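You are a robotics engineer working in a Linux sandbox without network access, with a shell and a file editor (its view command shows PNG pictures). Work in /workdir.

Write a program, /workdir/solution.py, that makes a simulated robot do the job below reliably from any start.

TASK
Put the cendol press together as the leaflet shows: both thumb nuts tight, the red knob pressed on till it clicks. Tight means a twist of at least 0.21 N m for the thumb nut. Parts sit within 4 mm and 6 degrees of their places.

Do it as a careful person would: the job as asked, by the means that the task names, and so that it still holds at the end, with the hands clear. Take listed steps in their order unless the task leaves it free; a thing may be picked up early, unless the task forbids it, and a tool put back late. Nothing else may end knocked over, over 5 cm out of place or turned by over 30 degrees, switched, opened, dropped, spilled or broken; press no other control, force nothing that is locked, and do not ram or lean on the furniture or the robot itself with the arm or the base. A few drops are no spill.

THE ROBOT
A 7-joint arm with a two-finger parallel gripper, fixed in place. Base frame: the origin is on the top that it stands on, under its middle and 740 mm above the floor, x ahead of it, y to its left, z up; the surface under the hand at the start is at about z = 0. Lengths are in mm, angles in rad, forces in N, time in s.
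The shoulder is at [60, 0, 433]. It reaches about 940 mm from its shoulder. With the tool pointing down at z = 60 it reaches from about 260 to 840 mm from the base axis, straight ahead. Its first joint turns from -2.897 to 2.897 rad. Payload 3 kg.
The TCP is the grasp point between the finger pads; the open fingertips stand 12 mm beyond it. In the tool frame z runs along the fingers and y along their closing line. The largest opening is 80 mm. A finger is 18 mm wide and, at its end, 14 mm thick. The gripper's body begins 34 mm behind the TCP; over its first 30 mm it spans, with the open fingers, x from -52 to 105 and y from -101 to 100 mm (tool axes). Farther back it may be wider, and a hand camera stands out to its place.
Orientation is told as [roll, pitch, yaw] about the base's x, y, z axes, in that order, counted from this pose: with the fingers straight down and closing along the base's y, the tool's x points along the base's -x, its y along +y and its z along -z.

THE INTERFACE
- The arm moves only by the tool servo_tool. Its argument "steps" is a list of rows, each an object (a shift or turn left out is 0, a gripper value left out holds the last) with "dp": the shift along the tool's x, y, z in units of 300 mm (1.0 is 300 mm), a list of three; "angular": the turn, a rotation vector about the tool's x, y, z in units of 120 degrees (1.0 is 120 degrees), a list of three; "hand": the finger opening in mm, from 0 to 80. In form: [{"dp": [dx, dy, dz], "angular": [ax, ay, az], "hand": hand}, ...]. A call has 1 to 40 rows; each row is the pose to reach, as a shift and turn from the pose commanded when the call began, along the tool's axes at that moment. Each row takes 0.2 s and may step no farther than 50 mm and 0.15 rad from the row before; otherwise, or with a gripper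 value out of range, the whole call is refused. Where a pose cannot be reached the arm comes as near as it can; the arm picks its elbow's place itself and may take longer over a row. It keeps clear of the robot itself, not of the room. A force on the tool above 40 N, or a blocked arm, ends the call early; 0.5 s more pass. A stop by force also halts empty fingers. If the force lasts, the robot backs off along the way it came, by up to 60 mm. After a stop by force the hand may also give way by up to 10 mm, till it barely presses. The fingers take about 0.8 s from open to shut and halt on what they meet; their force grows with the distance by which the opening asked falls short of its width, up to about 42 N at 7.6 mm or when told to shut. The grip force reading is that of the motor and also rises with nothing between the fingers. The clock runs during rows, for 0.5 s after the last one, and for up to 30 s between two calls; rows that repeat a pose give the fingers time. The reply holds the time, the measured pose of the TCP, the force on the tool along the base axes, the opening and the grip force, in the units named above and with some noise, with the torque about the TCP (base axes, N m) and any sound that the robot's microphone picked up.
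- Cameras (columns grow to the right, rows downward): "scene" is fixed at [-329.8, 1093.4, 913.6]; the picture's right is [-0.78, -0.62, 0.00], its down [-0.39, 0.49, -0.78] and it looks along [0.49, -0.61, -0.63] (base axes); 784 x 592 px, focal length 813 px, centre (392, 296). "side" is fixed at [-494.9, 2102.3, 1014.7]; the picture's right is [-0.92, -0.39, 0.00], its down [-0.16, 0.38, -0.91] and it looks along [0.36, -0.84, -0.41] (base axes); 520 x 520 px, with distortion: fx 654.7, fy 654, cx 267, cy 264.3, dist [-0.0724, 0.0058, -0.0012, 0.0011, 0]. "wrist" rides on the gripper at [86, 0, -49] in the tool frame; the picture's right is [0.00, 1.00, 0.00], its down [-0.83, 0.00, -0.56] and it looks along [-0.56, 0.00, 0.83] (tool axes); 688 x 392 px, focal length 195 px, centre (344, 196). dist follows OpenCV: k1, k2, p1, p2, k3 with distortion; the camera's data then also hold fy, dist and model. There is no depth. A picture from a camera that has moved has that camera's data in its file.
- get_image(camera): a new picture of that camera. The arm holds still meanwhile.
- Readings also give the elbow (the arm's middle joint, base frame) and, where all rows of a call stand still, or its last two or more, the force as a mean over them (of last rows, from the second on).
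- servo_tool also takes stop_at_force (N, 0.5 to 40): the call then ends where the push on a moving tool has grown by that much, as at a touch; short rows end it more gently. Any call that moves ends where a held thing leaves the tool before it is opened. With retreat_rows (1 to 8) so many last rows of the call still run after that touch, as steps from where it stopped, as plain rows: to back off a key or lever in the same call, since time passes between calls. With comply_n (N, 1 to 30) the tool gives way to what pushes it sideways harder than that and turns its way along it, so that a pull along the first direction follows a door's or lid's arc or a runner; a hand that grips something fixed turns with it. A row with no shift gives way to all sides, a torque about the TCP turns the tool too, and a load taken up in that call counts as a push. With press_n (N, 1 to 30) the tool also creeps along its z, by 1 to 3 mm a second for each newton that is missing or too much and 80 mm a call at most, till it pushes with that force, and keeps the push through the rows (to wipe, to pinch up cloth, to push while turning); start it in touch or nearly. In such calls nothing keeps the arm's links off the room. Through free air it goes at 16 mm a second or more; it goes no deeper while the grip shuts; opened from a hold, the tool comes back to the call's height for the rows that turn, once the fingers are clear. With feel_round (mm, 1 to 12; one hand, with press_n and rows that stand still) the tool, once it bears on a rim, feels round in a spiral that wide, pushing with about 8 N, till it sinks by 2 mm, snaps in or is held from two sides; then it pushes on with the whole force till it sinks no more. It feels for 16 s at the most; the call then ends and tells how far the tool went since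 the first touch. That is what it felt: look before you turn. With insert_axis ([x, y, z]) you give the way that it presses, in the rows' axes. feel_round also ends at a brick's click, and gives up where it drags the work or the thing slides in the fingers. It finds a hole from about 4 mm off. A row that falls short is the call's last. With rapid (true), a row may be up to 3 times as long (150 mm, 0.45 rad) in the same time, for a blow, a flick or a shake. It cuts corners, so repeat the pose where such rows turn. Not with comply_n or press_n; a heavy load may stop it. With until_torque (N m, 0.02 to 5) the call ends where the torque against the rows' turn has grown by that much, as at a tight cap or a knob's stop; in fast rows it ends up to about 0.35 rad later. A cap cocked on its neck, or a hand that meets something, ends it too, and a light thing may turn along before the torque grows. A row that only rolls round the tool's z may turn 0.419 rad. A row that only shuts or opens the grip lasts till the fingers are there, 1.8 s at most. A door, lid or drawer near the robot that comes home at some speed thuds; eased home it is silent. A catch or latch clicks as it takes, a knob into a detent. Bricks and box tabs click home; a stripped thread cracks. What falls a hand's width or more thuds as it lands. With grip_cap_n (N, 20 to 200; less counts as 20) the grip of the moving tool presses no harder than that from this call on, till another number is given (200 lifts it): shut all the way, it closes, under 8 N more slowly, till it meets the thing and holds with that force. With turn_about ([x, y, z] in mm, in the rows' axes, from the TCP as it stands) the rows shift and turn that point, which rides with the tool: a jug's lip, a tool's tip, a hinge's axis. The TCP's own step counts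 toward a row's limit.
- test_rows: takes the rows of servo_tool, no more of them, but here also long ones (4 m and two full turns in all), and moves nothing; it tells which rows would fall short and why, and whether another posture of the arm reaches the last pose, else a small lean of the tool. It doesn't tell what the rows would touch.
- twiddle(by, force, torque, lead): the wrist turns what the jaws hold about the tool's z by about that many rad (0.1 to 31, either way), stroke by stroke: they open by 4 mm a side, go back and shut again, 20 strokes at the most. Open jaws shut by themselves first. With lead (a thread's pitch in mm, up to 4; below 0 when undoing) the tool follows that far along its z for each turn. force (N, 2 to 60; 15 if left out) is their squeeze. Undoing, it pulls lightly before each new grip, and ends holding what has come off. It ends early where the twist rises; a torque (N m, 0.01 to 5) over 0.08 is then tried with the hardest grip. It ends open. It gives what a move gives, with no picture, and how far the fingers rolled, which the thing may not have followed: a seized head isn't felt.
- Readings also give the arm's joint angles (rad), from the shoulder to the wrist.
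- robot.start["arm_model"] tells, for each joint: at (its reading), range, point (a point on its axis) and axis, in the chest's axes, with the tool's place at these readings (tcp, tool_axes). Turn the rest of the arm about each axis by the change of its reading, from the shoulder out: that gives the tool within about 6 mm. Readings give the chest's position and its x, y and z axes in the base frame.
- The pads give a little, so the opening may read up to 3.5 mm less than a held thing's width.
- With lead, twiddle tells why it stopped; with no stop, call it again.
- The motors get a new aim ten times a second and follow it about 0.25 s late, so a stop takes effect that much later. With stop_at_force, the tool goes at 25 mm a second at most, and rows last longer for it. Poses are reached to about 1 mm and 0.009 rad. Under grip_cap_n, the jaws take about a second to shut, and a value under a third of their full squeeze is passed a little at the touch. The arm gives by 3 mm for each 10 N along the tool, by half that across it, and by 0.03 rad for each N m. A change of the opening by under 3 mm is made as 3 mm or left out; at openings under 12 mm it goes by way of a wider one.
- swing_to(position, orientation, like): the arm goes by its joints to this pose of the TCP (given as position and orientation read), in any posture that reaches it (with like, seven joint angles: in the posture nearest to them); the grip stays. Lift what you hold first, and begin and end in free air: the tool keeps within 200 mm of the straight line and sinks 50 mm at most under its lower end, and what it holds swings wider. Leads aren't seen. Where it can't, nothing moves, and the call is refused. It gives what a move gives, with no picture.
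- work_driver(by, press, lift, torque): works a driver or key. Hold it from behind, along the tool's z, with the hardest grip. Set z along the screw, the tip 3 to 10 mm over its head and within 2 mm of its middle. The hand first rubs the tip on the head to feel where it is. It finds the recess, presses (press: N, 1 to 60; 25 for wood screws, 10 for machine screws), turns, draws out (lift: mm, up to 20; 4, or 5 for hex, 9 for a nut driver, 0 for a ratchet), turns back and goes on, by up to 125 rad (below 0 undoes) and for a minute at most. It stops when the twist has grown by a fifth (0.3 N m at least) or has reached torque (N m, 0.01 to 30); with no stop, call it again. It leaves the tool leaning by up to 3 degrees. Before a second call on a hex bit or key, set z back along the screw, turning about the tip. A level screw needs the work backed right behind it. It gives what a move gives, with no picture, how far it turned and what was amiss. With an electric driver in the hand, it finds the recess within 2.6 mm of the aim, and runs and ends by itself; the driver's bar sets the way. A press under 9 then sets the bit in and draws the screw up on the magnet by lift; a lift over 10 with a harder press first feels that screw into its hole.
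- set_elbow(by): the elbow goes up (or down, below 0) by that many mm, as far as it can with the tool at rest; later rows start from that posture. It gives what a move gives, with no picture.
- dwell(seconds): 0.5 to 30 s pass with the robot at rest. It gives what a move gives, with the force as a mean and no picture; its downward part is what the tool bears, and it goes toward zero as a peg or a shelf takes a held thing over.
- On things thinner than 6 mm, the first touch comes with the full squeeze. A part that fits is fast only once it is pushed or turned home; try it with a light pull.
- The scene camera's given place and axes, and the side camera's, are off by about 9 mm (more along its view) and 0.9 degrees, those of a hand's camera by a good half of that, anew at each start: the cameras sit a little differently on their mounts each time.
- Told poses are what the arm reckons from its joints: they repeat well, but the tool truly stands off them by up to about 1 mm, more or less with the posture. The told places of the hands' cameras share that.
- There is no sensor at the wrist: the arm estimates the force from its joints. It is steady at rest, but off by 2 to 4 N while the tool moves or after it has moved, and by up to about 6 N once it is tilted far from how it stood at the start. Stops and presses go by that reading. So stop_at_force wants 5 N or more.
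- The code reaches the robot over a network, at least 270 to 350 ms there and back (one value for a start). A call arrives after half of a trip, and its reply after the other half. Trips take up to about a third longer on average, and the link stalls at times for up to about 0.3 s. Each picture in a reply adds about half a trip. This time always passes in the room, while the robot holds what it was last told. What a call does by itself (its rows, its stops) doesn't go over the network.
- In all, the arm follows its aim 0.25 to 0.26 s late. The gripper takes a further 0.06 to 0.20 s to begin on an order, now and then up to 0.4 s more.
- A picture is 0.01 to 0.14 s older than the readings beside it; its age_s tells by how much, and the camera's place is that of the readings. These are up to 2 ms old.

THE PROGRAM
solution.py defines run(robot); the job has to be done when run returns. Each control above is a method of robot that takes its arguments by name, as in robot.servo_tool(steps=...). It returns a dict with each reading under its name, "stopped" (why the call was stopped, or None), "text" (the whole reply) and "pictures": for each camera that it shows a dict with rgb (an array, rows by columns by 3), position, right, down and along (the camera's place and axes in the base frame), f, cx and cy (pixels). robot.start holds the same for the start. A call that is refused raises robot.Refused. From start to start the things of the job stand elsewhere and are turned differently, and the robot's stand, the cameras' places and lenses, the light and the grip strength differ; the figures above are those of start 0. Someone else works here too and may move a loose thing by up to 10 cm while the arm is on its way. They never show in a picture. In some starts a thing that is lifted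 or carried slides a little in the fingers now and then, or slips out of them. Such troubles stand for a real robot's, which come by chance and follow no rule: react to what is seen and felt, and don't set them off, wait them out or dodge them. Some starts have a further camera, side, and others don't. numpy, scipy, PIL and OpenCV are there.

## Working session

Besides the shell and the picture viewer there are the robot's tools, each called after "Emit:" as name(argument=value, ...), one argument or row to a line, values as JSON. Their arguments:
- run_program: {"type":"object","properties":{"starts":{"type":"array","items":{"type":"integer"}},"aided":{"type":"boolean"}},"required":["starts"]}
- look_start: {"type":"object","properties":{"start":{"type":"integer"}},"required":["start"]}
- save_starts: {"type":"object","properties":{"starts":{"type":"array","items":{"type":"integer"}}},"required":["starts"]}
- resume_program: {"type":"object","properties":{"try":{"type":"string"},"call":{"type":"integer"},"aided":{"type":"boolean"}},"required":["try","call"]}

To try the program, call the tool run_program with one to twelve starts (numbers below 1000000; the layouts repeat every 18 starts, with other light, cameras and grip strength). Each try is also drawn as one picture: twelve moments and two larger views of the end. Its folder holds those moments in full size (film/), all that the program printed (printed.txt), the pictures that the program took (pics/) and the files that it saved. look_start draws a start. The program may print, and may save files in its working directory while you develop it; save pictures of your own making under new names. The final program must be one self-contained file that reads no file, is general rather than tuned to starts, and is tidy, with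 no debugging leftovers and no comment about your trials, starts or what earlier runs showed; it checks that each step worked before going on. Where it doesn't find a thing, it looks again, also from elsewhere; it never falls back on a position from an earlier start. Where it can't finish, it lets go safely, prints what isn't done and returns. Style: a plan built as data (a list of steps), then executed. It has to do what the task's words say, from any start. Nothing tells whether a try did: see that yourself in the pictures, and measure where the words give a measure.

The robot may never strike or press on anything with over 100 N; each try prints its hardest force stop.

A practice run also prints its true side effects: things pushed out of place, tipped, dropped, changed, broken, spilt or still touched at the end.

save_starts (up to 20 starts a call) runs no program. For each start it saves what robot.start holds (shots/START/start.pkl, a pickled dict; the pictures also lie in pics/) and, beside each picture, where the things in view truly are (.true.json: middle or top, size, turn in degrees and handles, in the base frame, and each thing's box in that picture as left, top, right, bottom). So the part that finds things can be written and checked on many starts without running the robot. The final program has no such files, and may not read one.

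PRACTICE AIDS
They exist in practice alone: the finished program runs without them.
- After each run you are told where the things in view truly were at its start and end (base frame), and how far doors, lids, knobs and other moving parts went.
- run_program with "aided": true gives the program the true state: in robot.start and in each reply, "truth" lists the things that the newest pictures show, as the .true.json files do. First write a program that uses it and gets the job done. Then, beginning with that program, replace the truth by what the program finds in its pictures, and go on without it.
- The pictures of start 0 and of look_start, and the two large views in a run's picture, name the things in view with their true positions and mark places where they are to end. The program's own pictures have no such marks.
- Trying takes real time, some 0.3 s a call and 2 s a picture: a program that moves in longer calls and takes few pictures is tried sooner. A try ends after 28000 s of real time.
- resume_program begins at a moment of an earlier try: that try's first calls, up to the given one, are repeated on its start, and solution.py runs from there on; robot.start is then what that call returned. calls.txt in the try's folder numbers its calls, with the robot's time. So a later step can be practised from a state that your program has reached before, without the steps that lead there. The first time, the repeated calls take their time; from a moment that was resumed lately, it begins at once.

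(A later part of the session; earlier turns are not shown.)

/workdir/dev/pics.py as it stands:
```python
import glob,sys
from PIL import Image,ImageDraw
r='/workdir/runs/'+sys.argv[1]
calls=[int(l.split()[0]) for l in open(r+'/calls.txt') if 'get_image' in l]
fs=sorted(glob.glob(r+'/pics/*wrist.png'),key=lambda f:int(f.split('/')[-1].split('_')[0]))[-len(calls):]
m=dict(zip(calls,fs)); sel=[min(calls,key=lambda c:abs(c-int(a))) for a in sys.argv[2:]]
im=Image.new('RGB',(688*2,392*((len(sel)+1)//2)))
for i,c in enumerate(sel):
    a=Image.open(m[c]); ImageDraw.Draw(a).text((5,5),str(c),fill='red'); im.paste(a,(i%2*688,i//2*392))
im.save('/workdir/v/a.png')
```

Emit:
run_program(
  starts=[100,101,102,103,104,105,106,107,108],
)

```text
start 100: the program ran to its end; ended at 1654 s after 860 calls; force stops 0; side effects: none; picture: runs/067_start100/film.png
truly, at the start (base frame, mm): press base middle [278.0, 385.0, 89.0], turned 9.0 degrees; enamel bowl middle [333.0, 596.0, 24.0], turned 40.0 degrees; spacer middle [321.0, 242.0, 37.0], turned 179.0 degrees; spacer middle [324.0, 180.0, 41.0], turned -135.0 degrees; cradle plate middle [263.0, 110.0, 23.0], turned -90.0 degrees; yoke bar middle [190.0, 110.0, 25.0], turned -90.0 degrees; sieve cup middle [195.0, 695.0, 15.0], turned -64.0 degrees; barrel middle [370.0, 717.0, 34.0], turned -90.0 degrees; plunger middle [301.0, 731.0, 78.0], turned 83.0 degrees; barrel lid middle [200.0, 615.0, 12.0], turned 87.0 degrees; thumb nut middle [335.0, 129.0, 12.0], turned -7.0 degrees; thumb nut middle [329.0, 33.0, 12.0], turned -90.0 degrees; palm knob middle [210.0, 553.0, 20.0], turned -90.0 degrees; draining tray middle [285.0, 635.0, 7.0], turned -90.0 degrees; ribbed tray middle [285.0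, 110.0, 10.0], turned -90.0 degrees
truly, at the end (base frame, mm): press base middle [278.0, 385.0, 89.0], turned 9.0 degrees; enamel bowl middle [278.0, 385.0, 38.0], turned -80.0 degrees; spacer middle [203.0, 374.0, 115.0], turned -121.0 degrees; spacer middle [354.0, 396.0, 115.0], turned -106.0 degrees; cradle plate middle [278.0, 385.0, 74.0], turned -171.0 degrees; yoke bar middle [278.0, 385.0, 158.0], turned 8.0 degrees; sieve cup middle [278.0, 386.0, 82.0], turned -56.0 degrees; barrel middle [278.0, 386.0, 112.0], turned -21.0 degrees; plunger middle [278.0, 386.0, 156.0], turned -20.0 degrees; barrel lid middle [278.0, 386.0, 144.0], turned 36.0 degrees; thumb nut middle [203.0, 373.0, 172.0], turned -50.0 degrees; thumb nut middle [353.0, 396.0, 172.0], turned -69.0 degrees; palm knob middle [278.0, 386.0, 238.0], turned -92.0 degrees; cendol press leaflet middle [557.0, 432.0, 133.0], turned -89.0 degrees
The bowl is in place.
The cradle is in place.
The spacer is in place.
The spacer is in place.
The sieve is in place.
The barrel is in place.
The plunger is in place.
The lid is in place.
The yoke is in place.
The nut withstands 0.51 N m.
The nut is in place.
The nut withstands 0.66 N m.
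The nut is in place.
The knob has clicked.
The knob is in place.
The press is assembled.

start 101: the program ran to its end; ended at 1649 s after 926 calls; force stops 0; side effects: none; picture: runs/067_start101/film.png
truly, at the start (base frame, mm): press base middle [293.0, 179.0, 89.0], turned -169.0 degrees; enamel bowl middle [334.0, 360.0, 24.0], turned 0.0 degrees; spacer middle [320.0, -177.0, 41.0], turned 143.0 degrees; spacer middle [319.0, -130.0, 41.0], turned 66.0 degrees; cradle plate middle [263.0, -90.0, 23.0], turned -90.0 degrees; yoke bar middle [190.0, -90.0, 25.0], turned -90.0 degrees; sieve cup middle [217.0, 530.0, 15.0], turned -90.0 degrees; barrel middle [377.0, 530.0, 34.0], turned -90.0 degrees; plunger middle [290.0, 488.0, 78.0], turned 168.0 degrees; barrel lid middle [218.0, 448.0, 12.0], turned -90.0 degrees; thumb nut middle [360.0, -62.0, 12.0], turned -90.0 degrees; thumb nut middle [360.0, -118.0, 12.0], turned -90.0 degrees; palm knob middle [218.0, 366.0, 20.0], turned -90.0 degrees; cendol press leaflet middle [553.0, 200.0, 133.0], turned -88.0 degrees; draining tray middle [293.0, 448.0, 7.0], turned -90.0 degrees
truly, at the end (base frame, mm): press base middle [293.0, 179.0, 89.0], turned -169.0 degrees; enamel bowl middle [292.0, 179.0, 38.0], turned -60.0 degrees; spacer middle [368.0, 193.0, 115.0], turned 174.0 degrees; spacer middle [218.0, 165.0, 115.0], turned 166.0 degrees; cradle plate middle [293.0, 179.0, 74.0], turned 11.0 degrees; yoke bar middle [293.0, 179.0, 158.0], turned -170.0 degrees; sieve cup middle [293.0, 179.0, 82.0], turned 131.0 degrees; barrel middle [293.0, 179.0, 112.0], turned -89.0 degrees; plunger middle [293.0, 179.0, 156.0], turned 140.0 degrees; barrel lid middle [293.0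, 179.0, 144.0], turned -163.0 degrees; thumb nut middle [218.0, 165.0, 172.0], turned -101.0 degrees; thumb nut middle [368.0, 193.0, 172.0], turned -13.0 degrees; palm knob middle [293.0, 179.0, 238.0], turned -169.0 degrees; cendol press leaflet middle [553.0, 200.0, 133.0], turned -88.0 degrees
The bowl is in place.
The cradle is in place.
The spacer is in place.
The spacer is in place.
The sieve is in place.
The barrel is in place.
The plunger is in place.
The lid is in place.
The yoke is in place.
The nut withstands 0.34 N m.
The nut is in place.
The nut withstands 0.37 N m.
The nut is in place.
The knob has clicked.
The knob is in place.
The press is assembled.

start 102: the program ran to its end; ended at 1865 s after 955 calls; force stops 0; side effects: none; picture: runs/067_start102/film.png
truly, at the start (base frame, mm): press base middle [319.0, 330.0, 89.0], turned 29.0 degrees; enamel bowl middle [353.0, 546.0, 24.0], turned -51.0 degrees; spacer middle [328.0, 148.0, 41.0], turned -122.0 degrees; spacer middle [357.0, -14.0, 41.0], turned -87.0 degrees; cradle plate middle [256.0, 56.0, 23.0], turned -87.0 degrees; yoke bar middle [183.0, 52.0, 25.0], turned -87.0 degrees; sieve cup middle [209.0, 674.0, 15.0], turned -163.0 degrees; barrel middle [391.0, 678.0, 34.0], turned -86.0 degrees; plunger middle [307.0, 663.0, 78.0], turned 22.0 degrees; barrel lid middle [237.0, 586.0, 12.0], turned -86.0 degrees; thumb nut middle [331.0, 82.0, 12.0], turned 61.0 degrees; thumb nut middle [354.0, 33.0, 12.0], turned -87.0 degrees; palm knob middle [227.0, 511.0, 20.0], turned -114.0 degrees; cendol press leaflet middle [566.0, 339.0, 133.0], turned -89.0 degrees; ribbed tray middle [278.0, 57.0, 10.0], turned -87.0 degrees
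truly, at the end (base frame, mm): press base middle [319.0, 330.0, 89.0], turned 29.0 degrees; enamel bowl middle [319.0, 330.0, 38.0], turned -170.0 degrees; spacer middle [252.0, 293.0, 115.0], turned -154.0 degrees; spacer middle [386.0, 367.0, 115.0], turned -9.0 degrees; cradle plate middle [319.0, 331.0, 74.0], turned 29.0 degrees; yoke bar middle [319.0, 330.0, 158.0], turned 29.0 degrees; sieve cup middle [319.0, 331.0, 82.0], turned -164.0 degrees; barrel middle [320.0, 331.0, 112.0], turned -157.0 degrees; plunger middle [320.0, 331.0, 156.0], turned -60.0 degrees; barrel lid middle [320.0, 330.0, 144.0], turned -157.0 degrees; thumb nut middle [253.0, 293.0, 172.0], turned 74.0 degrees; thumb nut middle [385.0, 367.0, 172.0], turned -79.0 degrees; palm knob middle [320.0, 331.0, 238.0], turned -95.0 degrees; cendol press leaflet middle [566.0, 339.0, 133.0], turned -89.0 degrees
The bowl is in place.
The cradle is in place.
Attempt 1 at the spacer: the spacer has slid too far in the fingers.
The spacer is in place.
The spacer is in place.
The sieve is in place.
Attempt 1 at the barrel: the hand has no room at the barrel.
The barrel is in place.
The plunger is in place.
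The lid is in place.
The yoke is in place.
The nut withstands 0.50 N m.
The nut is in place.
The nut withstands 0.48 N m.
The nut is in place.
The knob has clicked.
The knob is in place.
The press is assembled.

start 103: the program ran to its end; ended at 1535 s after 869 calls; force stops 0; side effects: none; picture: runs/067_start103/film.png
truly, at the start (base frame, mm): press base middle [264.0, 324.0, 89.0], turned -97.0 degrees; enamel bowl middle [355.0, 526.0, 24.0], turned -89.0 degrees; spacer middle [346.0, 164.0, 41.0], turned 32.0 degrees; spacer middle [347.0, -9.0, 41.0], turned -38.0 degrees; cradle plate middle [260.0, 71.0, 23.0], turned -88.0 degrees; yoke bar middle [187.0, 69.0, 25.0], turned -88.0 degrees; sieve cup middle [217.0, 683.0, 15.0], turned 98.0 degrees; barrel middle [379.0, 669.0, 34.0], turned -89.0 degrees; plunger middle [299.0, 668.0, 78.0], turned -89.0 degrees; barrel lid middle [220.0, 585.0, 12.0], turned -89.0 degrees; thumb nut middle [356.0, 103.0, 12.0], turned -88.0 degrees; thumb nut middle [358.0, 47.0, 12.0], turned -88.0 degrees; palm knob middle [240.0, 494.0, 20.0], turned -162.0 degrees; cendol press leaflet middle [560.0, 376.0, 133.0], turned -89.0 degrees; ribbed tray middle [282.0, 72.0, 10.0], turned -88.0 degrees
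truly, at the end (base frame, mm): press base middle [264.0, 324.0, 89.0], turned -97.0 degrees; enamel bowl middle [265.0, 323.0, 38.0], turned -129.0 degrees; spacer middle [254.0, 248.0, 115.0], turned 33.0 degrees; spacer middle [274.0, 399.0, 115.0], turned 14.0 degrees; cradle plate middle [264.0, 324.0, 74.0], turned -98.0 degrees; yoke bar middle [264.0, 323.0, 158.0], turned -98.0 degrees; sieve cup middle [263.0, 324.0, 82.0], turned 11.0 degrees; barrel middle [264.0, 324.0, 112.0], turned -27.0 degrees; plunger middle [264.0, 324.0, 156.0], turned -167.0 degrees; barrel lid middle [264.0, 324.0, 144.0], turned 161.0 degrees; thumb nut middle [254.0, 248.0, 172.0], turned -75.0 degrees; thumb nut middle [274.0, 399.0, 172.0], turned -121.0 degrees; palm knob middle [264.0, 324.0, 238.0], turned 170.0 degrees; cendol press leaflet middle [560.0, 376.0, 133.0], turned -89.0 degrees
The bowl is in place.
The cradle is in place.
The spacer is in place.
The spacer is in place.
The sieve is in place.
The barrel is in place.
The plunger is in place.
The lid is in place.
The yoke is in place.
The nut withstands 0.41 N m.
The nut is in place.
The nut withstands 0.32 N m.
The nut is in place.
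The knob has clicked.
The knob is in place.
The press is assembled.

start 104: the program ran to its end; ended at 2025 s after 1076 calls; force stops 0; side effects: none; picture: runs/067_start104/film.png
truly, at the start (base frame, mm): press base middle [321.0, 208.0, 89.0], turned 20.0 degrees; enamel bowl middle [315.0, 462.0, 24.0], turned 83.0 degrees; spacer middle [343.0, 42.0, 41.0], turned -83.0 degrees; spacer middle [363.0, -107.0, 41.0], turned -83.0 degrees; cradle plate middle [257.0, -45.0, 23.0], turned -83.0 degrees; yoke bar middle [184.0, -54.0, 25.0], turned -83.0 degrees; sieve cup middle [220.0, 573.0, 15.0], turned 81.0 degrees; barrel middle [386.0, 558.0, 34.0], turned -99.0 degrees; plunger middle [307.0, 571.0, 78.0], turned -99.0 degrees; barrel lid middle [215.0, 502.0, 12.0], turned -99.0 degrees; thumb nut middle [349.0, -5.0, 12.0], turned -83.0 degrees; thumb nut middle [357.0, -60.0, 12.0], turned -83.0 degrees; palm knob middle [207.0, 344.0, 16.0], turned 92.0 degrees; draining tray middle [289.0, 491.0, 7.0], turned -99.0 degrees; green napkin middle [287.0, 740.0, 15.0], its own corners [[259.0, 719.0, 1.0], [233.0, 750.0, 30.0], [226.0, 801.0, 3.0], [384.0, 666.0, 1.0]], 29% lying open
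truly, at the end (base frame, mm): press base middle [321.0, 208.0, 89.0], turned 20.0 degrees; enamel bowl middle [320.0, 208.0, 38.0], turned 29.0 degrees; spacer middle [249.0, 182.0, 115.0], turned -53.0 degrees; spacer middle [393.0, 234.0, 115.0], turned -24.0 degrees; cradle plate middle [321.0, 209.0, 74.0], turned 20.0 degrees; yoke bar middle [321.0, 208.0, 158.0], turned 20.0 degrees; sieve cup middle [321.0, 209.0, 82.0], turned -7.0 degrees; barrel middle [321.0, 209.0, 112.0], turned -176.0 degrees; plunger middle [321.0, 209.0, 156.0], turned 170.0 degrees; barrel lid middle [321.0, 209.0, 144.0], turned -94.0 degrees; thumb nut middle [249.0, 182.0, 172.0], turned 47.0 degrees; thumb nut middle [392.0, 234.0, 172.0], turned -15.0 degrees; palm knob middle [321.0, 209.0, 238.0], turned 52.0 degrees; cendol press leaflet middle [561.0, 193.0, 133.0], turned -87.0 degrees
The bowl is in place.
The cradle is in place.
The spacer is in place.
The spacer is in place.
Attempt 1 at the sieve: the part slipped out of the fingers.
The sieve is in place.
Attempt 1 at the barrel: the barrel has slid too far in the fingers.
The barrel is in place.
The plunger is in place.
The lid is in place.
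The yoke is in place.
Attempt 1 at the nut: the part slipped out of the fingers.
Attempt 2 at the nut: the part slipped out of the fingers.
The nut withstands 0.55 N m.
The nut is in place.
The nut withstands 0.50 N m.
The nut is in place.
The knob has clicked.
The knob is in place.
The press is assembled.

start 105: the program ran to its end; ended at 84 s after 39 calls; force stops 0; side effects: none; picture: runs/067_start105/film.png
truly, at the start (base frame, mm): press base middle [347.0, -103.0, 89.0], turned 58.0 degrees; enamel bowl middle [509.0, 21.0, 24.0], turned -135.0 degrees; spacer middle [247.0, -266.0, 41.0], turned -135.0 degrees; spacer middle [140.0, -371.0, 41.0], turned -135.0 degrees; cradle plate middle [126.0, -249.0, 23.0], turned -135.0 degrees; yoke bar middle [74.0, -197.0, 25.0], turned -135.0 degrees; sieve cup middle [514.0, 217.0, 15.0], turned -135.0 degrees; barrel middle [627.0, 104.0, 34.0], turned -135.0 degrees; plunger middle [535.0, 134.0, 78.0], turned -147.0 degrees; barrel lid middle [456.0, 159.0, 12.0], turned -135.0 degrees; thumb nut middle [214.0, -299.0, 12.0], turned -135.0 degrees; thumb nut middle [174.0, -338.0, 12.0], turned -135.0 degrees; palm knob middle [371.0, 116.0, 20.0], turned -18.0 degrees; draining tray middle [509.0, 106.0, 7.0], turned -135.0 degrees; cendol press leaflet middle [510.0, -259.0, 133.0], turned -132.0 degrees; green napkin middle [692.0, 285.0, 15.0], its own corners [[657.0, 290.0, 1.0], [660.0, 330.0, 30.0], [691.0, 371.0, 3.0], [707.0, 164.0, 1.0]], 29% lying open
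truly, at the end (base frame, mm): press base middle [347.0, -103.0, 89.0], turned 58.0 degrees; enamel bowl middle [509.0, 21.0, 24.0], turned -135.0 degrees; spacer middle [247.0, -266.0, 41.0], turned -135.0 degrees; spacer middle [140.0, -371.0, 41.0], turned -135.0 degrees; cradle plate middle [126.0, -249.0, 23.0], turned -135.0 degrees; yoke bar middle [74.0, -197.0, 25.0], turned -135.0 degrees; sieve cup middle [514.0, 217.0, 15.0], turned -135.0 degrees; barrel middle [627.0, 104.0, 34.0], turned -135.0 degrees; plunger middle [535.0, 134.0, 78.0], turned -147.0 degrees; barrel lid middle [456.0, 159.0, 12.0], turned -135.0 degrees; thumb nut middle [214.0, -299.0, 12.0], turned -135.0 degrees; thumb nut middle [174.0, -338.0, 12.0], turned -135.0 degrees; palm knob middle [371.0, 116.0, 20.0], turned -18.0 degrees
Stopping: the leaflet is nowhere to be seen. Not fitted: bowl, cradle, spacer, spacer, sieve, barrel, plunger, lid, yoke, nut, nut, knob.

start 106: the program ran to its end; ended at 1665 s after 887 calls; force stops 0; side effects: none; picture: runs/067_start106/film.png
truly, at the start (base frame, mm): press base middle [303.0, 274.0, 89.0], turned 169.0 degrees; enamel bowl middle [345.0, 475.0, 24.0], turned -90.0 degrees; spacer middle [360.0, 85.0, 41.0], turned -90.0 degrees; spacer middle [360.0, -65.0, 41.0], turned -90.0 degrees; cradle plate middle [263.0, 10.0, 23.0], turned -90.0 degrees; yoke bar middle [190.0, 10.0, 25.0], turned -90.0 degrees; sieve cup middle [210.0, 617.0, 15.0], turned -90.0 degrees; barrel middle [370.0, 617.0, 34.0], turned -90.0 degrees; plunger middle [290.0, 617.0, 78.0], turned -90.0 degrees; barrel lid middle [186.0, 449.0, 12.0], turned -69.0 degrees; thumb nut middle [360.0, 38.0, 12.0], turned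 -90.0 degrees; thumb nut middle [360.0, -18.0, 12.0], turned -90.0 degrees; palm knob middle [307.0, 563.0, 20.0], turned -92.0 degrees; draining tray middle [285.0, 535.0, 7.0], turned -90.0 degrees
truly, at the end (base frame, mm): press base middle [303.0, 274.0, 89.0], turned 169.0 degrees; enamel bowl middle [303.0, 274.0, 38.0], turned -165.0 degrees; spacer middle [378.0, 258.0, 115.0], turned -42.0 degrees; spacer middle [228.0, 288.0, 115.0], turned -42.0 degrees; cradle plate middle [303.0, 273.0, 74.0], turned 169.0 degrees; yoke bar middle [303.0, 274.0, 158.0], turned 168.0 degrees; sieve cup middle [304.0, 273.0, 82.0], turned -161.0 degrees; barrel middle [304.0, 273.0, 112.0], turned -171.0 degrees; plunger middle [304.0, 273.0, 156.0], turned -53.0 degrees; barrel lid middle [304.0, 273.0, 144.0], turned -83.0 degrees; thumb nut middle [377.0, 258.0, 172.0], turned -70.0 degrees; thumb nut middle [228.0, 289.0, 172.0], turned -125.0 degrees; palm knob middle [304.0, 273.0, 238.0], turned -54.0 degrees; cendol press leaflet middle [543.0, 352.0, 133.0], turned -90.0 degrees
The bowl is in place.
The cradle is in place.
The spacer is in place.
The spacer is in place.
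The sieve is in place.
The barrel is in place.
The plunger is in place.
The lid is in place.
The yoke is in place.
The nut withstands 0.35 N m.
The nut is in place.
The nut withstands 0.42 N m.
The nut is in place.
The knob has clicked.
The knob is in place.
The press is assembled.

start 107: the program ran to its end; ended at 1692 s after 928 calls; force stops 0; side effects: none; picture: runs/067_start107/film.png
truly, at the start (base frame, mm): press base middle [383.0, -16.0, 89.0], turned -136.0 degrees; enamel bowl middle [604.0, 86.0, 24.0], turned -130.0 degrees; spacer middle [330.0, -176.0, 41.0], turned -13.0 degrees; spacer middle [178.0, -274.0, 41.0], turned -74.0 degrees; cradle plate middle [193.0, -179.0, 23.0], turned -135.0 degrees; yoke bar middle [141.0, -127.0, 25.0], turned -135.0 degrees; sieve cup middle [594.0, 282.0, 15.0], turned -130.0 degrees; barrel middle [715.0, 178.0, 34.0], turned -130.0 degrees; plunger middle [655.0, 230.0, 78.0], turned -130.0 degrees; barrel lid middle [566.0, 190.0, 12.0], turned -43.0 degrees; thumb nut middle [266.0, -214.0, 12.0], turned 167.0 degrees; thumb nut middle [242.0, -267.0, 12.0], turned -135.0 degrees; palm knob middle [498.0, 106.0, 20.0], turned -124.0 degrees; cendol press leaflet middle [582.0, -221.0, 133.0], turned -135.0 degrees; ribbed tray middle [209.0, -194.0, 10.0], turned -135.0 degrees
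truly, at the end (base frame, mm): press base middle [383.0, -16.0, 89.0], turned -137.0 degrees; enamel bowl middle [384.0, -17.0, 38.0], turned -168.0 degrees; spacer middle [328.0, -69.0, 115.0], turned -20.0 degrees; spacer middle [438.0, 36.0, 115.0], turned 9.0 degrees; cradle plate middle [384.0, -17.0, 74.0], turned -137.0 degrees; yoke bar middle [384.0, -17.0, 158.0], turned 43.0 degrees; sieve cup middle [384.0, -17.0, 82.0], turned -107.0 degrees; barrel middle [384.0, -17.0, 112.0], turned -47.0 degrees; plunger middle [384.0, -16.0, 156.0], turned 134.0 degrees; barrel lid middle [384.0, -16.0, 144.0], turned -79.0 degrees; thumb nut middle [328.0, -68.0, 172.0], turned 151.0 degrees; thumb nut middle [438.0, 36.0, 172.0], turned -141.0 degrees; palm knob middle [384.0, -16.0, 238.0], turned -170.0 degrees; cendol press leaflet middle [582.0, -221.0, 133.0], turned -135.0 degrees; ribbed tray middle [209.0, -195.0, 10.0], turned -135.0 degrees
The bowl is in place.
The cradle is in place.
The spacer is in place.
The spacer is in place.
The sieve is in place.
The barrel is in place.
The plunger is in place.
The lid is in place.
The yoke is in place.
The nut withstands 0.58 N m.
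The nut is in place.
The nut withstands 0.52 N m.
The nut is in place.
The knob has clicked.
The knob is in place.
The press is assembled.

start 108: the program ran to its end; ended at 1944 s after 1035 calls; force stops 0; side effects: none; picture: runs/067_start108/film.png
truly, at the start (base frame, mm): press base middle [264.0, 263.0, 89.0], turned -74.0 degrees; enamel bowl middle [345.0, 516.0, 24.0], turned 147.0 degrees; spacer middle [321.0, 117.0, 41.0], turned 26.0 degrees; spacer middle [319.0, -43.0, 41.0], turned -59.0 degrees; cradle plate middle [263.0, 10.0, 23.0], turned -90.0 degrees; yoke bar middle [190.0, 10.0, 25.0], turned -90.0 degrees; sieve cup middle [224.0, 623.0, 15.0], turned -86.0 degrees; barrel middle [384.0, 633.0, 34.0], turned -86.0 degrees; plunger middle [304.0, 628.0, 78.0], turned -86.0 degrees; barrel lid middle [227.0, 516.0, 12.0], turned -73.0 degrees; thumb nut middle [341.0, 39.0, 12.0], turned 89.0 degrees; thumb nut middle [360.0, -18.0, 12.0], turned -90.0 degrees; palm knob middle [212.0, 440.0, 20.0], turned 16.0 degrees; cendol press leaflet middle [563.0, 278.0, 133.0], turned -91.0 degrees; draining tray middle [305.0, 546.0, 7.0], turned -86.0 degrees
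truly, at the end (base frame, mm): press base middle [264.0, 263.0, 89.0], turned -74.0 degrees; enamel bowl middle [265.0, 263.0, 38.0], turned -151.0 degrees; spacer middle [285.0, 190.0, 115.0], turned 43.0 degrees; spacer middle [243.0, 336.0, 115.0], turned 44.0 degrees; cradle plate middle [264.0, 263.0, 74.0], turned -74.0 degrees; yoke bar middle [264.0, 264.0, 158.0], turned 106.0 degrees; sieve cup middle [264.0, 263.0, 82.0], turned -170.0 degrees; barrel middle [264.0, 263.0, 112.0], turned 29.0 degrees; plunger middle [264.0, 263.0, 156.0], turned 179.0 degrees; barrel lid middle [264.0, 263.0, 144.0], turned -106.0 degrees; thumb nut middle [285.0, 190.0, 172.0], turned 126.0 degrees; thumb nut middle [243.0, 336.0, 172.0], turned 20.0 degrees; palm knob middle [264.0, 263.0, 238.0], turned 43.0 degrees; cendol press leaflet middle [564.0, 278.0, 133.0], turned -92.0 degrees
The bowl is in place.
The cradle is in place.
The spacer is in place.
The spacer is in place.
The sieve is in place.
The barrel is in place.
The plunger is in place.
Attempt 1 at the lid: the fingers do not hold the lid.
The lid is in place.
The yoke is in place.
The nut withstands 0.37 N m.
The nut is in place.
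Attempt 1 at the nut: the part slipped out of the fingers.
The nut withstands 0.37 N m.
The nut is in place.
The knob has clicked.
The knob is in place.
The press is assembled.
```

```bash
cd /workdir; cp solution.py dev/safe_067.py; sed -i 's/\.4\*(s.w<31)/.8*(s.w<31)/' dev/fake.py; awk '{printf "%s:%s ",$1,substr($4,1,3)}' runs/067_start105/calls.txt; python3 dev/pics.py 067_start105 $(grep get_image runs/067_start105/calls.txt | head -6 | cut -d' ' -f1); ls runs/067_start105/pics | head -12; cat dev/off.py dev/findtest.py; cat runs/067_start105/pics/000_wrist.json
```

```text
1:ser 2:swi 3:get 4:swi 5:get 6:swi 7:get 8:swi 9:swi 10:get 11:swi 12:swi 13:get 14:swi 15:get 16:swi 17:get 18:swi 19:get 20:swi 21:get 22:swi 23:swi 24:get 25:swi 26:swi 27:get 28:swi 29:swi 30:swi 31:swi 32:get 33:swi 34:swi 35:swi 36:swi 37:get 38:ser 39:ser 000_scene.json
000_scene.png
000_side.json
000_side.png
000_wrist.json
000_wrist.png
003_wrist.json
003_wrist.png
006_wrist.json
006_wrist.png
008_wrist.json
008_wrist.png
import json,glob
def layout(s):
    th={}
    for f in glob.glob(f'/workdir/shots/{s}/pics/*.true.json'):
        for t in json.load(open(f))['things']: th[(t['name'],tuple(t['centre']))]=t
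    things=true_things(th.values())+[Thing('stand',np.eye(4))]
    if not any(t.kind=='ribbed tray' for t in things):
        things.append(Thing('ribbed tray',[t for t in things if t.kind=='cradle'][0].pose@shift(0,22,-19)))
    return things
def one(things,k): return [t for t in things if t.kind==k][0]
exec(open('/workdir/dev/vis.py').read())
cal=pickle.load(open('/workdir/dev/cal.pkl','rb'))
for s in map(int,sys.argv[1:]):
    arm,eyes,views,th=setup(s); eyes.balance(views[0]); out=[]; t0=time.time()
    def go(kind,V,mid,r):
        f=eyes.find(kind,V,mid,r)
        if f is None: out.append(kind+' NONE'); return
        err=lambda f:min(apart(t.pose,f.pose)+(abs(wrap(heading(t.pose)-heading(f.pose),PERIODS[kind])) if kind in PERIODS else 0) for t in th if t.kind==kind)
        false=max([g.score() for g in eyes.fits if err(g)>25 ]+[0])
        out.append(f"{kind[:3]} {err(f):.0f} {f.score():.2f}/{false:.2f}".replace('0.','.')); t=Thing(kind,f.pose); arm.things.append(t); return t
    c=views[0].camera(); b=go('base',views[:1],c[:3,3]+c[:3,2]*150,400)
    for k in ('blue tray','ribbed tray','leaflet'): go(k,views[:3],b.pose[:3,3],420)
    t1=time.time()
    eyes.calibrate(b,views[:8]); eyes.calibrate(b,views[:8])
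    for v in views: v.mask()
    t2=time.time()
    for k in ('bowl','sieve','knob','lid','plunger','barrel'): go(k,views[8:11],one(arm.things,'blue tray').pose[:3,3],280)
    for k in ('yoke','cradle','spacer','spacer','nut','nut'): go(k,views[11:],one(arm.things,'ribbed tray').pose[:3,3],280)
    print(s,'|'.join(out),f'{t1-t0:.0f} {t2-t1:.0f} {time.time()-t2:.0f}s',f"cal{abs(six(inverse(cal[s])@eyes.mount))[:3].max():.1f}",flush=True)
{"position": [399.5, 23.0, 311.6], "right": [-0.0004, 1.0, -0.001], "down": [0.8271, 0.0009, 0.562], "along": [0.562, -0.0006, -0.8271], "f": 195.3, "cx": 344.0, "cy": 196.0, "age_s": 0.039}
```

View /workdir/v/a.png

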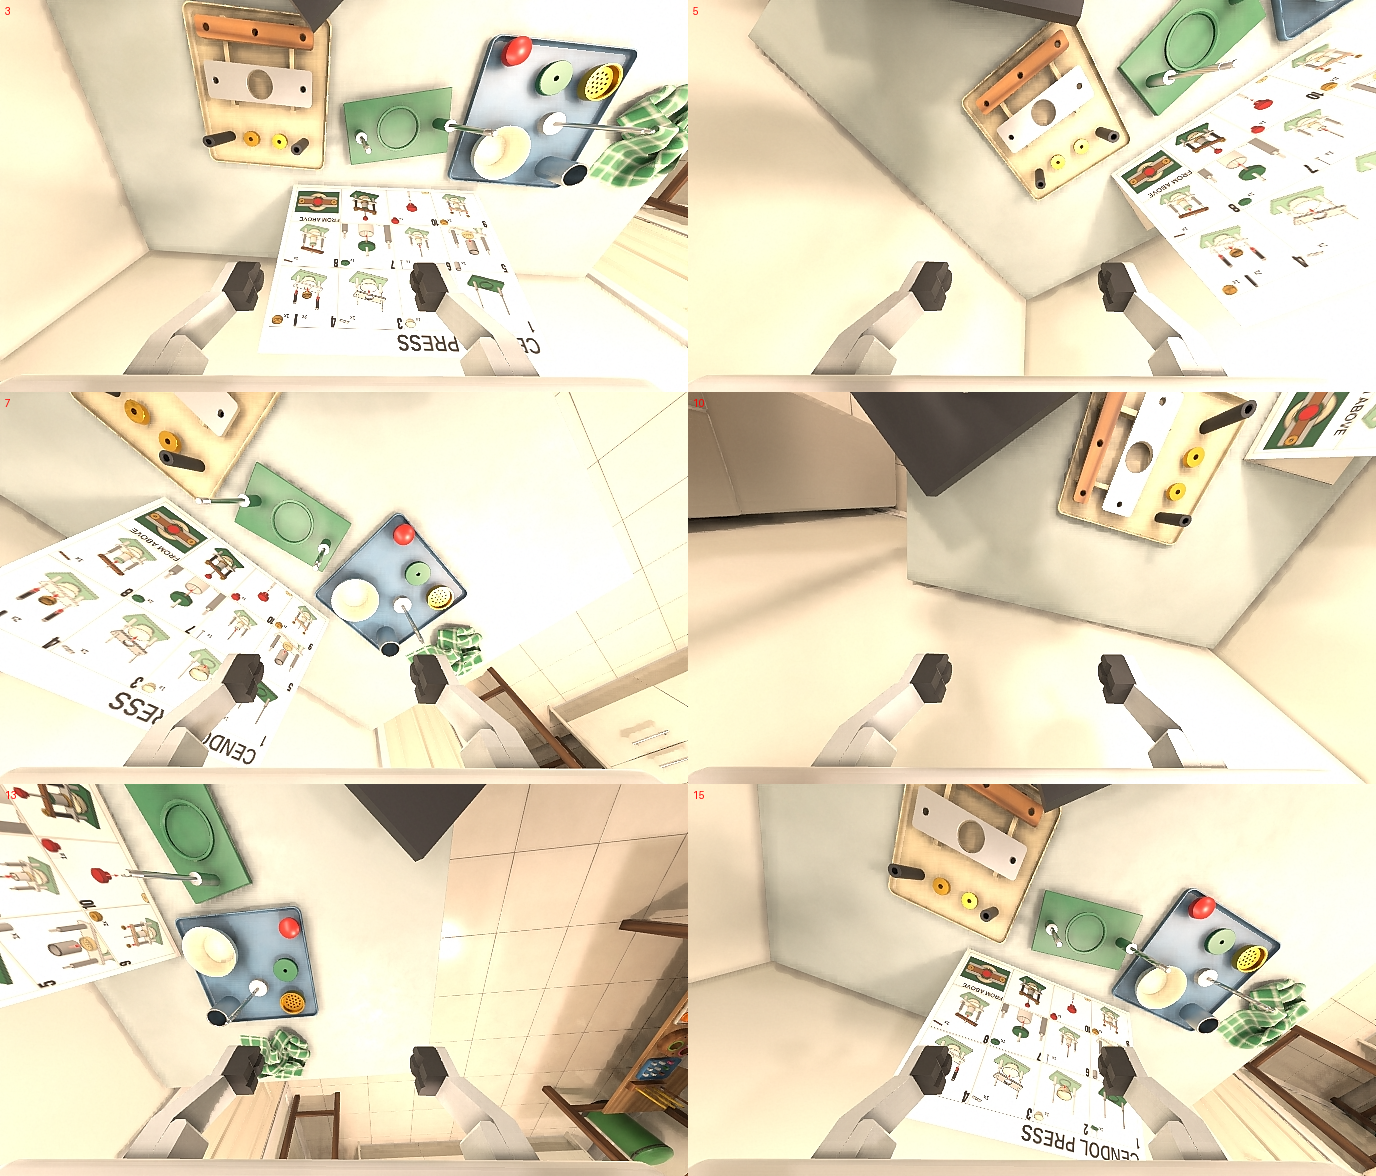

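```bash
cd /workdir && cat src/f_looks.py src/g_view.py
```

```text
# ------------------------------------------------------------------------ what the things look like
# An edge is a set of rows: a point, the edge's direction, and for the flank of a cylinder how far
# the outline lies beside that point.

def rim(radius, z, x=0.0):
    points = ring(radius, z, max(14, int(1.8 * radius)))
    return np.c_[points + (x, 0, 0), unit(np.cross(UP, points)), np.zeros(len(points))]


def flank(radius, low, high, x=0.0):
    return np.array([[x, 0, z, 0, 0, 1, side * radius] for side in (-1, 1)
                     for z in np.linspace(low, high, int((high - low) / 5) + 3)])


def oblong(x, y, z, corner, step=5):
    rows = [[t, side * y, z, 1, 0, 0, 0] for side in (-1, 1)
            for t in np.linspace(corner - x, x - corner, int(2 * x / step))]
    rows += [[side * x, t, z, 0, 1, 0, 0] for side in (-1, 1)
             for t in np.linspace(corner - y, y - corner, max(10, int(2 * y / step)))]
    return np.array(rows, float)


def on_sheet(rows, right, up):
    """Points or edges drawn on the leaflet's sloping sheet."""
    slope = turn(x=63)
    points = apply(shift(y=-97) @ slope @ shift(right, up), rows[:, :3])
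    return points if rows.shape[1] == 3 else np.c_[points, apply(slope, rows[:, 3:6]), rows[:, 6]]


def spots(xs, ys, z):
    return np.array([(a * x, b * y, z) for x, y, a, b in product(xs, ys, (-1, 1), (-1, 1))], float)


EDGE_LISTS = {
    "base": [oblong(99.8, 59.8, 17.7, 6), rim(37.9, 23)] + [
        edge for x in (-POST, POST)
        for edge in (rim(9.9, 70, x), flank(9.8, 25, 66, x), flank(3.8, 80, 174, x))],
    "post": [flank(3.9, 120, 150), flank(3.9, 154, 164), flank(3.9, 166, 176), rim(3.9, POST_TOP)],
    "bowl": [rim(52.2, 40.7)],
    "cradle": [oblong(92, 29.1, 8, 8), rim(22.6, 7.5), rim(4.5, 7.6, -POST), rim(4.5, 7.6, POST)],
    "spacer": [rim(9.9, 74), rim(4.3, 74), flank(9.8, 4, 70), rim(9.9, 0)],
    "sieve": [rim(29.2, 21), rim(25, 20), flank(29, 9, 19), rim(28.8, 7), rim(21.5, 0)],
    "barrel": [rim(21, 60), rim(24.1, 60), flank(24.2, 6, 56), rim(24.1, 0.6)],
    "plunger": [rim(20.5, 14.4), rim(20.5, 0), flank(3.9, 18, 136), flank(2.5, 140, 146)],
    "lid": [rim(26.8, 16), rim(4.3, 16), rim(4.3, 0), rim(26.9, 6.3), rim(20, 0), flank(26.8, 8, 14)],
    "yoke": [oblong(92, 14.1, 12, 6), oblong(92, 13.9, 0, 6)] + [
        rim(4.5, 11.6, x) for x in (-POST, 0, POST)],
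    "nut": [rim(14.6, 16), rim(4, 16), flank(14.8, 7, 14), rim(14.8, 5.3), rim(8, 0), rim(4, 0)],
    "knob": [rim(19.9, 25.6), rim(19.8, 13.7), flank(19.8, 15, 24), rim(14, 31), rim(10.5, 0),
             flank(10.5, 1, 9), rim(2.6, 0)],
    "ribbed tray": [oblong(120, 130, 14, 20, 10)],
    "blue tray": [oblong(128.2, 128.2, 14, 20, 10)],
    "leaflet": [on_sheet(oblong(210, 148.5, 0, 5, 14), 0, 153.5),
                on_sheet(oblong(45.5, 28, 0, 3), 151.5, 50)],
}
EDGES = {kind: np.vstack(edges) for kind, edges in EDGE_LISTS.items()}

# Ranges of hue, saturation and brightness, with the table taken as grey of brightness 1.
COLOURS = {
    "green": ((125, 155), (0.15, 0.6), (0.4, 1.05)),
    "blue": ((200, 228), (0.16, 0.5), (0.45, 1.2)),
    "red": ((-10, 9), (0.42, 1), (0.4, 2)),
    "brass": ((33, 56), (0.48, 1), (0.35, 2.5)),
    "wood": ((19, 28), (0.45, 0.75), (0.35, 1.3)),
    "beige": ((25, 42), (0.19, 0.36), (0.45, 1.25)),
    "cream": ((22, 46), (0.11, 0.26), (0.9, 2)),
    "white": ((-60, 50), (0.03, 0.13), (1.05, 2.5)),
    "steel": ((-80, 40), (0.025, 0.1), (0.6, 2)),
    "black": ((-90, 270), (0, 0.36), (0, 0.45)),
    "dark": ((-90, 270), (0, 1), (0, 0.38)),
}

# Each thing's colour, with points that show it and points round the thing that do not.
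PATCHES = {
    "base": ("green", spots((15, 50, 90), (20, 50), 18), oblong(112, 72, 18, 20, 40)[:, :3]),
    "bowl": ("cream", np.r_[ring(46, 39, 14), ring(22, 30, 6)], ring(60, 41, 14)),
    "cradle": ("steel", spots((30, 58, 85), (8, 22), 8),
               np.r_[oblong(101, 38, 8, 12, 40)[:, :3], ring(8, 6, 8)]),
    "spacer": ("black", np.r_[ring(6, 72, 6), ring(5, 40, 4), ring(6, 4, 6)], ring(16, 74, 14)),
    "sieve": ("brass", np.r_[ring(25, 19, 12), ring(12, 15, 4)], ring(36, 21, 12)),
    "barrel": ("dark", np.r_[ring(16, 60, 10), ring(6, 60, 3)], ring(24, 60, 14)),
    "plunger": ("white", ring(15, 14, 10), ring(28, 14, 10)),
    "lid": ("green", np.r_[ring(22, 15, 10), ring(11, 15, 5)], ring(34, 16, 12)),
    "yoke": ("wood", spots((12, 38, 62, 86), (8,), 11), oblong(101, 24, 12, 10, 40)[:, :3]),
    "nut": ("brass", ring(9.5, 15, 8), ring(21, 16, 10)),
    "knob": ("red", np.r_[ring(15, 24, 8), ring(5, 28, 3)], ring(27, 25, 10)),
    "ribbed tray": ("beige", np.r_[spots((30, 70, 108), (119,), 6), spots((108,), (25, 75), 6),
                                   spots((20, 55), (35,), 4) + (0, 65, 0)],
                    np.r_[oblong(132, 142, 12, 20, 60)[:, :3],
                          spots((35, 60, 80), (15,), 27) - (0, 22, 0),
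                          spots((15, 45, 80), (5,), 31) - (0, 95, 0)]),
    "blue tray": ("blue", spots((40, 116), (40, 116), 6), oblong(141, 141, 12, 20, 60)[:, :3]),
    "leaflet": ("white", on_sheet(np.r_[spots((8, 94, 108, 196), (30, 60), 0),
                                        spots((20, 90, 200), (3,), 0) - (0, 140, 0)], 0, 153),
                on_sheet(np.r_[oblong(222, 160, 0, 20, 40)[:, :3],
                               spots((12, 36), (8, 20), 0) + (151, -103, 0)], 0, 153)),
}
# The same for tall parts that lie on their sides, along y.
LYING_PATCHES = {
    "spacer": ("black", spots((4,), (6, 18, 30), 10), oblong(19, 48, 10, 12, 12)[:, :3]),
    "barrel": ("steel", spots((6, 17), (7, 21), 24), oblong(38, 48, 24, 15, 12)[:, :3]),
    "plunger": ("steel", np.r_[spots((1,), (8, 24, 40, 56), 17), spots((6, 15), (3,), 22) + (0, 67, 0)],
                spots((13,), (8, 24, 40), 17)),
}


class View:
    """One picture of the hand camera."""

    def __init__(self, picture, eyes):
        self.eyes, arm = eyes, eyes.arm
        self.tool = told_pose(picture) @ inverse(eyes.told_mount)
        self.opening = round(arm.width)
        self.focal = picture["f"]
        self.centre = np.array([picture["cx"], picture["cy"]]) - 0.5
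        self.rgb = cv2.GaussianBlur(picture["rgb"].astype(np.float32), (0, 0), 0.6)
        self.load = [Thing(arm.held.kind, self.tool @ arm.hold)] if arm.held else []
        self.tints = {}
        self.mask()

    def camera(self):
        return self.tool @ self.eyes.mount

    def pixels(self, points):
        """Where points, given in the camera's axes, show in the picture."""
        return points[..., :2] / np.maximum(points[..., 2:], 1e-3) * self.focal + self.centre

    def mask(self):
        """Mark where the picture is free of the hand, also of its load, and also of the stand."""
        def without(mask, solids, pose):
            for solid in solids:
                points = apply(inverse(self.camera()) @ pose, solid.skin(20))
                points = points[points[:, 2] > 25]
                if len(points) > 2:
                    cv2.fillConvexPoly(mask, cv2.convexHull(self.pixels(points).astype(int)), 0)
            return cv2.erode(mask, np.ones((5, 5), np.uint8))
        frame = np.pad(np.ones(np.subtract(self.rgb.shape[:2], 6), np.uint8), 3)
        self.free = without(frame, hand_solids(self.opening), self.tool)
        self.open = self.free
        for load in self.load:
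            self.open = without(self.open.copy(), SOLIDS[load.kind], load.pose)
        self.table = without(self.open.copy(), SOLIDS["stand"], np.eye(4))

    def riding(self):
        """The view for measuring the held thing: tied to the hand's reading, and not hidden by its load."""
        view = copy(self)
        view.tool, view.load = self.eyes.arm.pose, []
        return view

    def at(self, image, pixels):
        rows, columns = image.shape[:2]
        return image[np.clip(pixels[..., 1] + 0.5, 0, rows - 1).astype(int),
                     np.clip(pixels[..., 0] + 0.5, 0, columns - 1).astype(int)]

    def tint(self, colour, points):
        """How well the picture has a colour at points of the room, and which of them it shows."""
        if colour not in self.tints:
            hsv = cv2.cvtColor(cv2.blur(self.rgb, (3, 3)) / self.eyes.grey, cv2.COLOR_RGB2HSV)
            hsv[..., 0] = wrap(hsv[..., 0] - 90) + 90
            low, high = np.array(COLOURS[colour], np.float32).T
            soft = np.array([6, 0.3 * low[1] + 0.005, 0.12], np.float32)
            self.tints[colour] = np.clip(1 + np.minimum(hsv - low, high - hsv) / soft, 0, 1).prod(-1)
        pixels = self.pixels(apply(inverse(self.camera()), points))
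        shown = self.at(self.table if colour in ("black", "dark") else self.open, pixels)
        return self.at(self.tints[colour], pixels) * shown, shown

    def steps(self, pixels, normals, reach):
        """How sharply the colour changes across edges, each half pixel from -reach to reach."""
        offsets = np.arange(-reach - 0.5, reach + 0.6, 0.5)
        spots = (pixels[:, None] + normals[:, None] * offsets[:, None]).astype(np.float32)
        along = (normals[:, None, ::-1] * (1, -1)).astype(np.float32)
        strips = [cv2.remap(self.rgb, spots + side * along, None, cv2.INTER_CUBIC,
                            borderMode=cv2.BORDER_REPLICATE) for side in (-1, 0, 1)]
        colour = sum(strips) / 3
        change = length(colour[:, 2:] - colour[:, :-2]) - 0.4 * length(strips[2] - strips[0])[:, 1:-1]
        return offsets[1:-1], np.maximum(change, 0) / (colour.mean((1, 2))[:, None] + 20)


def told_pose(picture):
    pose = shift(*picture["position"])
    axes = np.c_[picture["right"], picture["down"], picture["along"]]
    pose[:3, :3] = Rotation.from_matrix(axes).as_matrix()
    return pose


def hidden(points, eye, things, margin):
    """Which of the points lie behind one of the things."""
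    ways = np.r_[1:14:1, 14:22:2, 22:260:5]
    span = length(eye - points)[:, None]
    rays = points[:, None] + unit(eye - points)[:, None] * np.minimum(ways, span)[..., None]
    behind = np.zeros(len(points), bool)
    for thing in things:
        if thing.kind not in UNREAL:
            behind |= thing.distance(rays, 2.0).min(1) < margin
    return behind


class Outline:
    """The edge points of a thing that one view shows."""

    def __init__(self, kind, pose, view, blockers):
        self.view = view
        points, ways, beside = np.split(EDGES[kind], (3, 6), axis=1)
        eye = view.camera()[:3, 3]
        toward = (apply(inverse(pose), eye) - points) * (1, 1, 0)
        near = np.minimum(abs(beside) / length(toward)[:, None], 1)
        points = (points + abs(beside) * near * unit(toward)
                  + beside * np.sqrt(1 - near ** 2) * np.cross(UP, unit(toward)))
        placed = apply(pose, points)
        seen = apply(inverse(view.camera()), placed)
        shown = ((near[:, 0] < 0.8) & (seen[:, 2] > 20) & (view.at(view.free, view.pixels(seen)) > 0)
                 & (length(np.cross(unit(placed - eye), ways @ pose[:3, :3].T)) > 0.2)
                 & (placed[:, 2] > 2))
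        shown[shown] = ~hidden(placed[shown], eye, [Thing(kind, pose)], -0.3)
        shown[shown] = ~hidden(placed[shown], eye, blockers + view.load, 1.2)
        self.points, self.ways = points[shown], ways[shown]

    def project(self, pose):
        local = inverse(self.view.camera()) @ pose
        seen = apply(local, self.points)
        pixels = self.view.pixels(seen)
        ways = unit(self.view.pixels(seen + 0.1 * self.ways @ local[:3, :3].T) - pixels)
        normals = ways[:, ::-1] * (1, -1)
        slope = np.c_[normals, -(normals * seen[:, :2]).sum(1) / seen[:, 2]]
        slope *= self.view.focal / seen[:, 2:]
        own = slope @ local[:3, :3]
        self.by_thing = np.c_[own, np.radians(np.cross(self.points, own))]
        self.by_camera = -np.c_[slope, np.radians(np.cross(seen, slope))]
        return pixels, normals

    def misses(self, pose, reach):
        """How far from each point the picture has an edge, in pixels, and how distinct that is."""
        offsets, steps = self.view.steps(*self.project(pose), reach + 0.5)
        before, step, after = steps[:, :-2], steps[:, 1:-1], steps[:, 2:]
        peaks = np.where((step >= before) & (step > after), step, 0)
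        best = (np.sqrt(peaks) * np.exp(-0.7 * (offsets[1:-1] / reach) ** 2)).argmax(1)
        before, step, after, peak = (values[np.arange(len(best)), best]
                                     for values in (before, step, after, peaks))
        between = 0.25 * (after - before) / np.maximum(2 * step - before - after, 1e-6)
        return (offsets[1:-1][best] + np.clip(between, -0.25, 0.25),
                np.clip((peak - 0.025) / 0.09, 0, 1))

    def votes(self, pose, moves):
        """How much edge the points would lie on after each of several small moves."""
        pixels, normals = self.project(pose)
        moved = moves @ self.by_thing.T
        reach = min(np.ceil(abs(moved).max()) + 1, 60)
        steps = self.view.steps(pixels, normals, reach)[1]
        strength = steps / (steps + 0.15)
        columns = np.round(2 * (np.clip(moved, -reach, reach) + reach)).astype(int)
        return strength[np.arange(len(pixels)), columns].sum(1)
```

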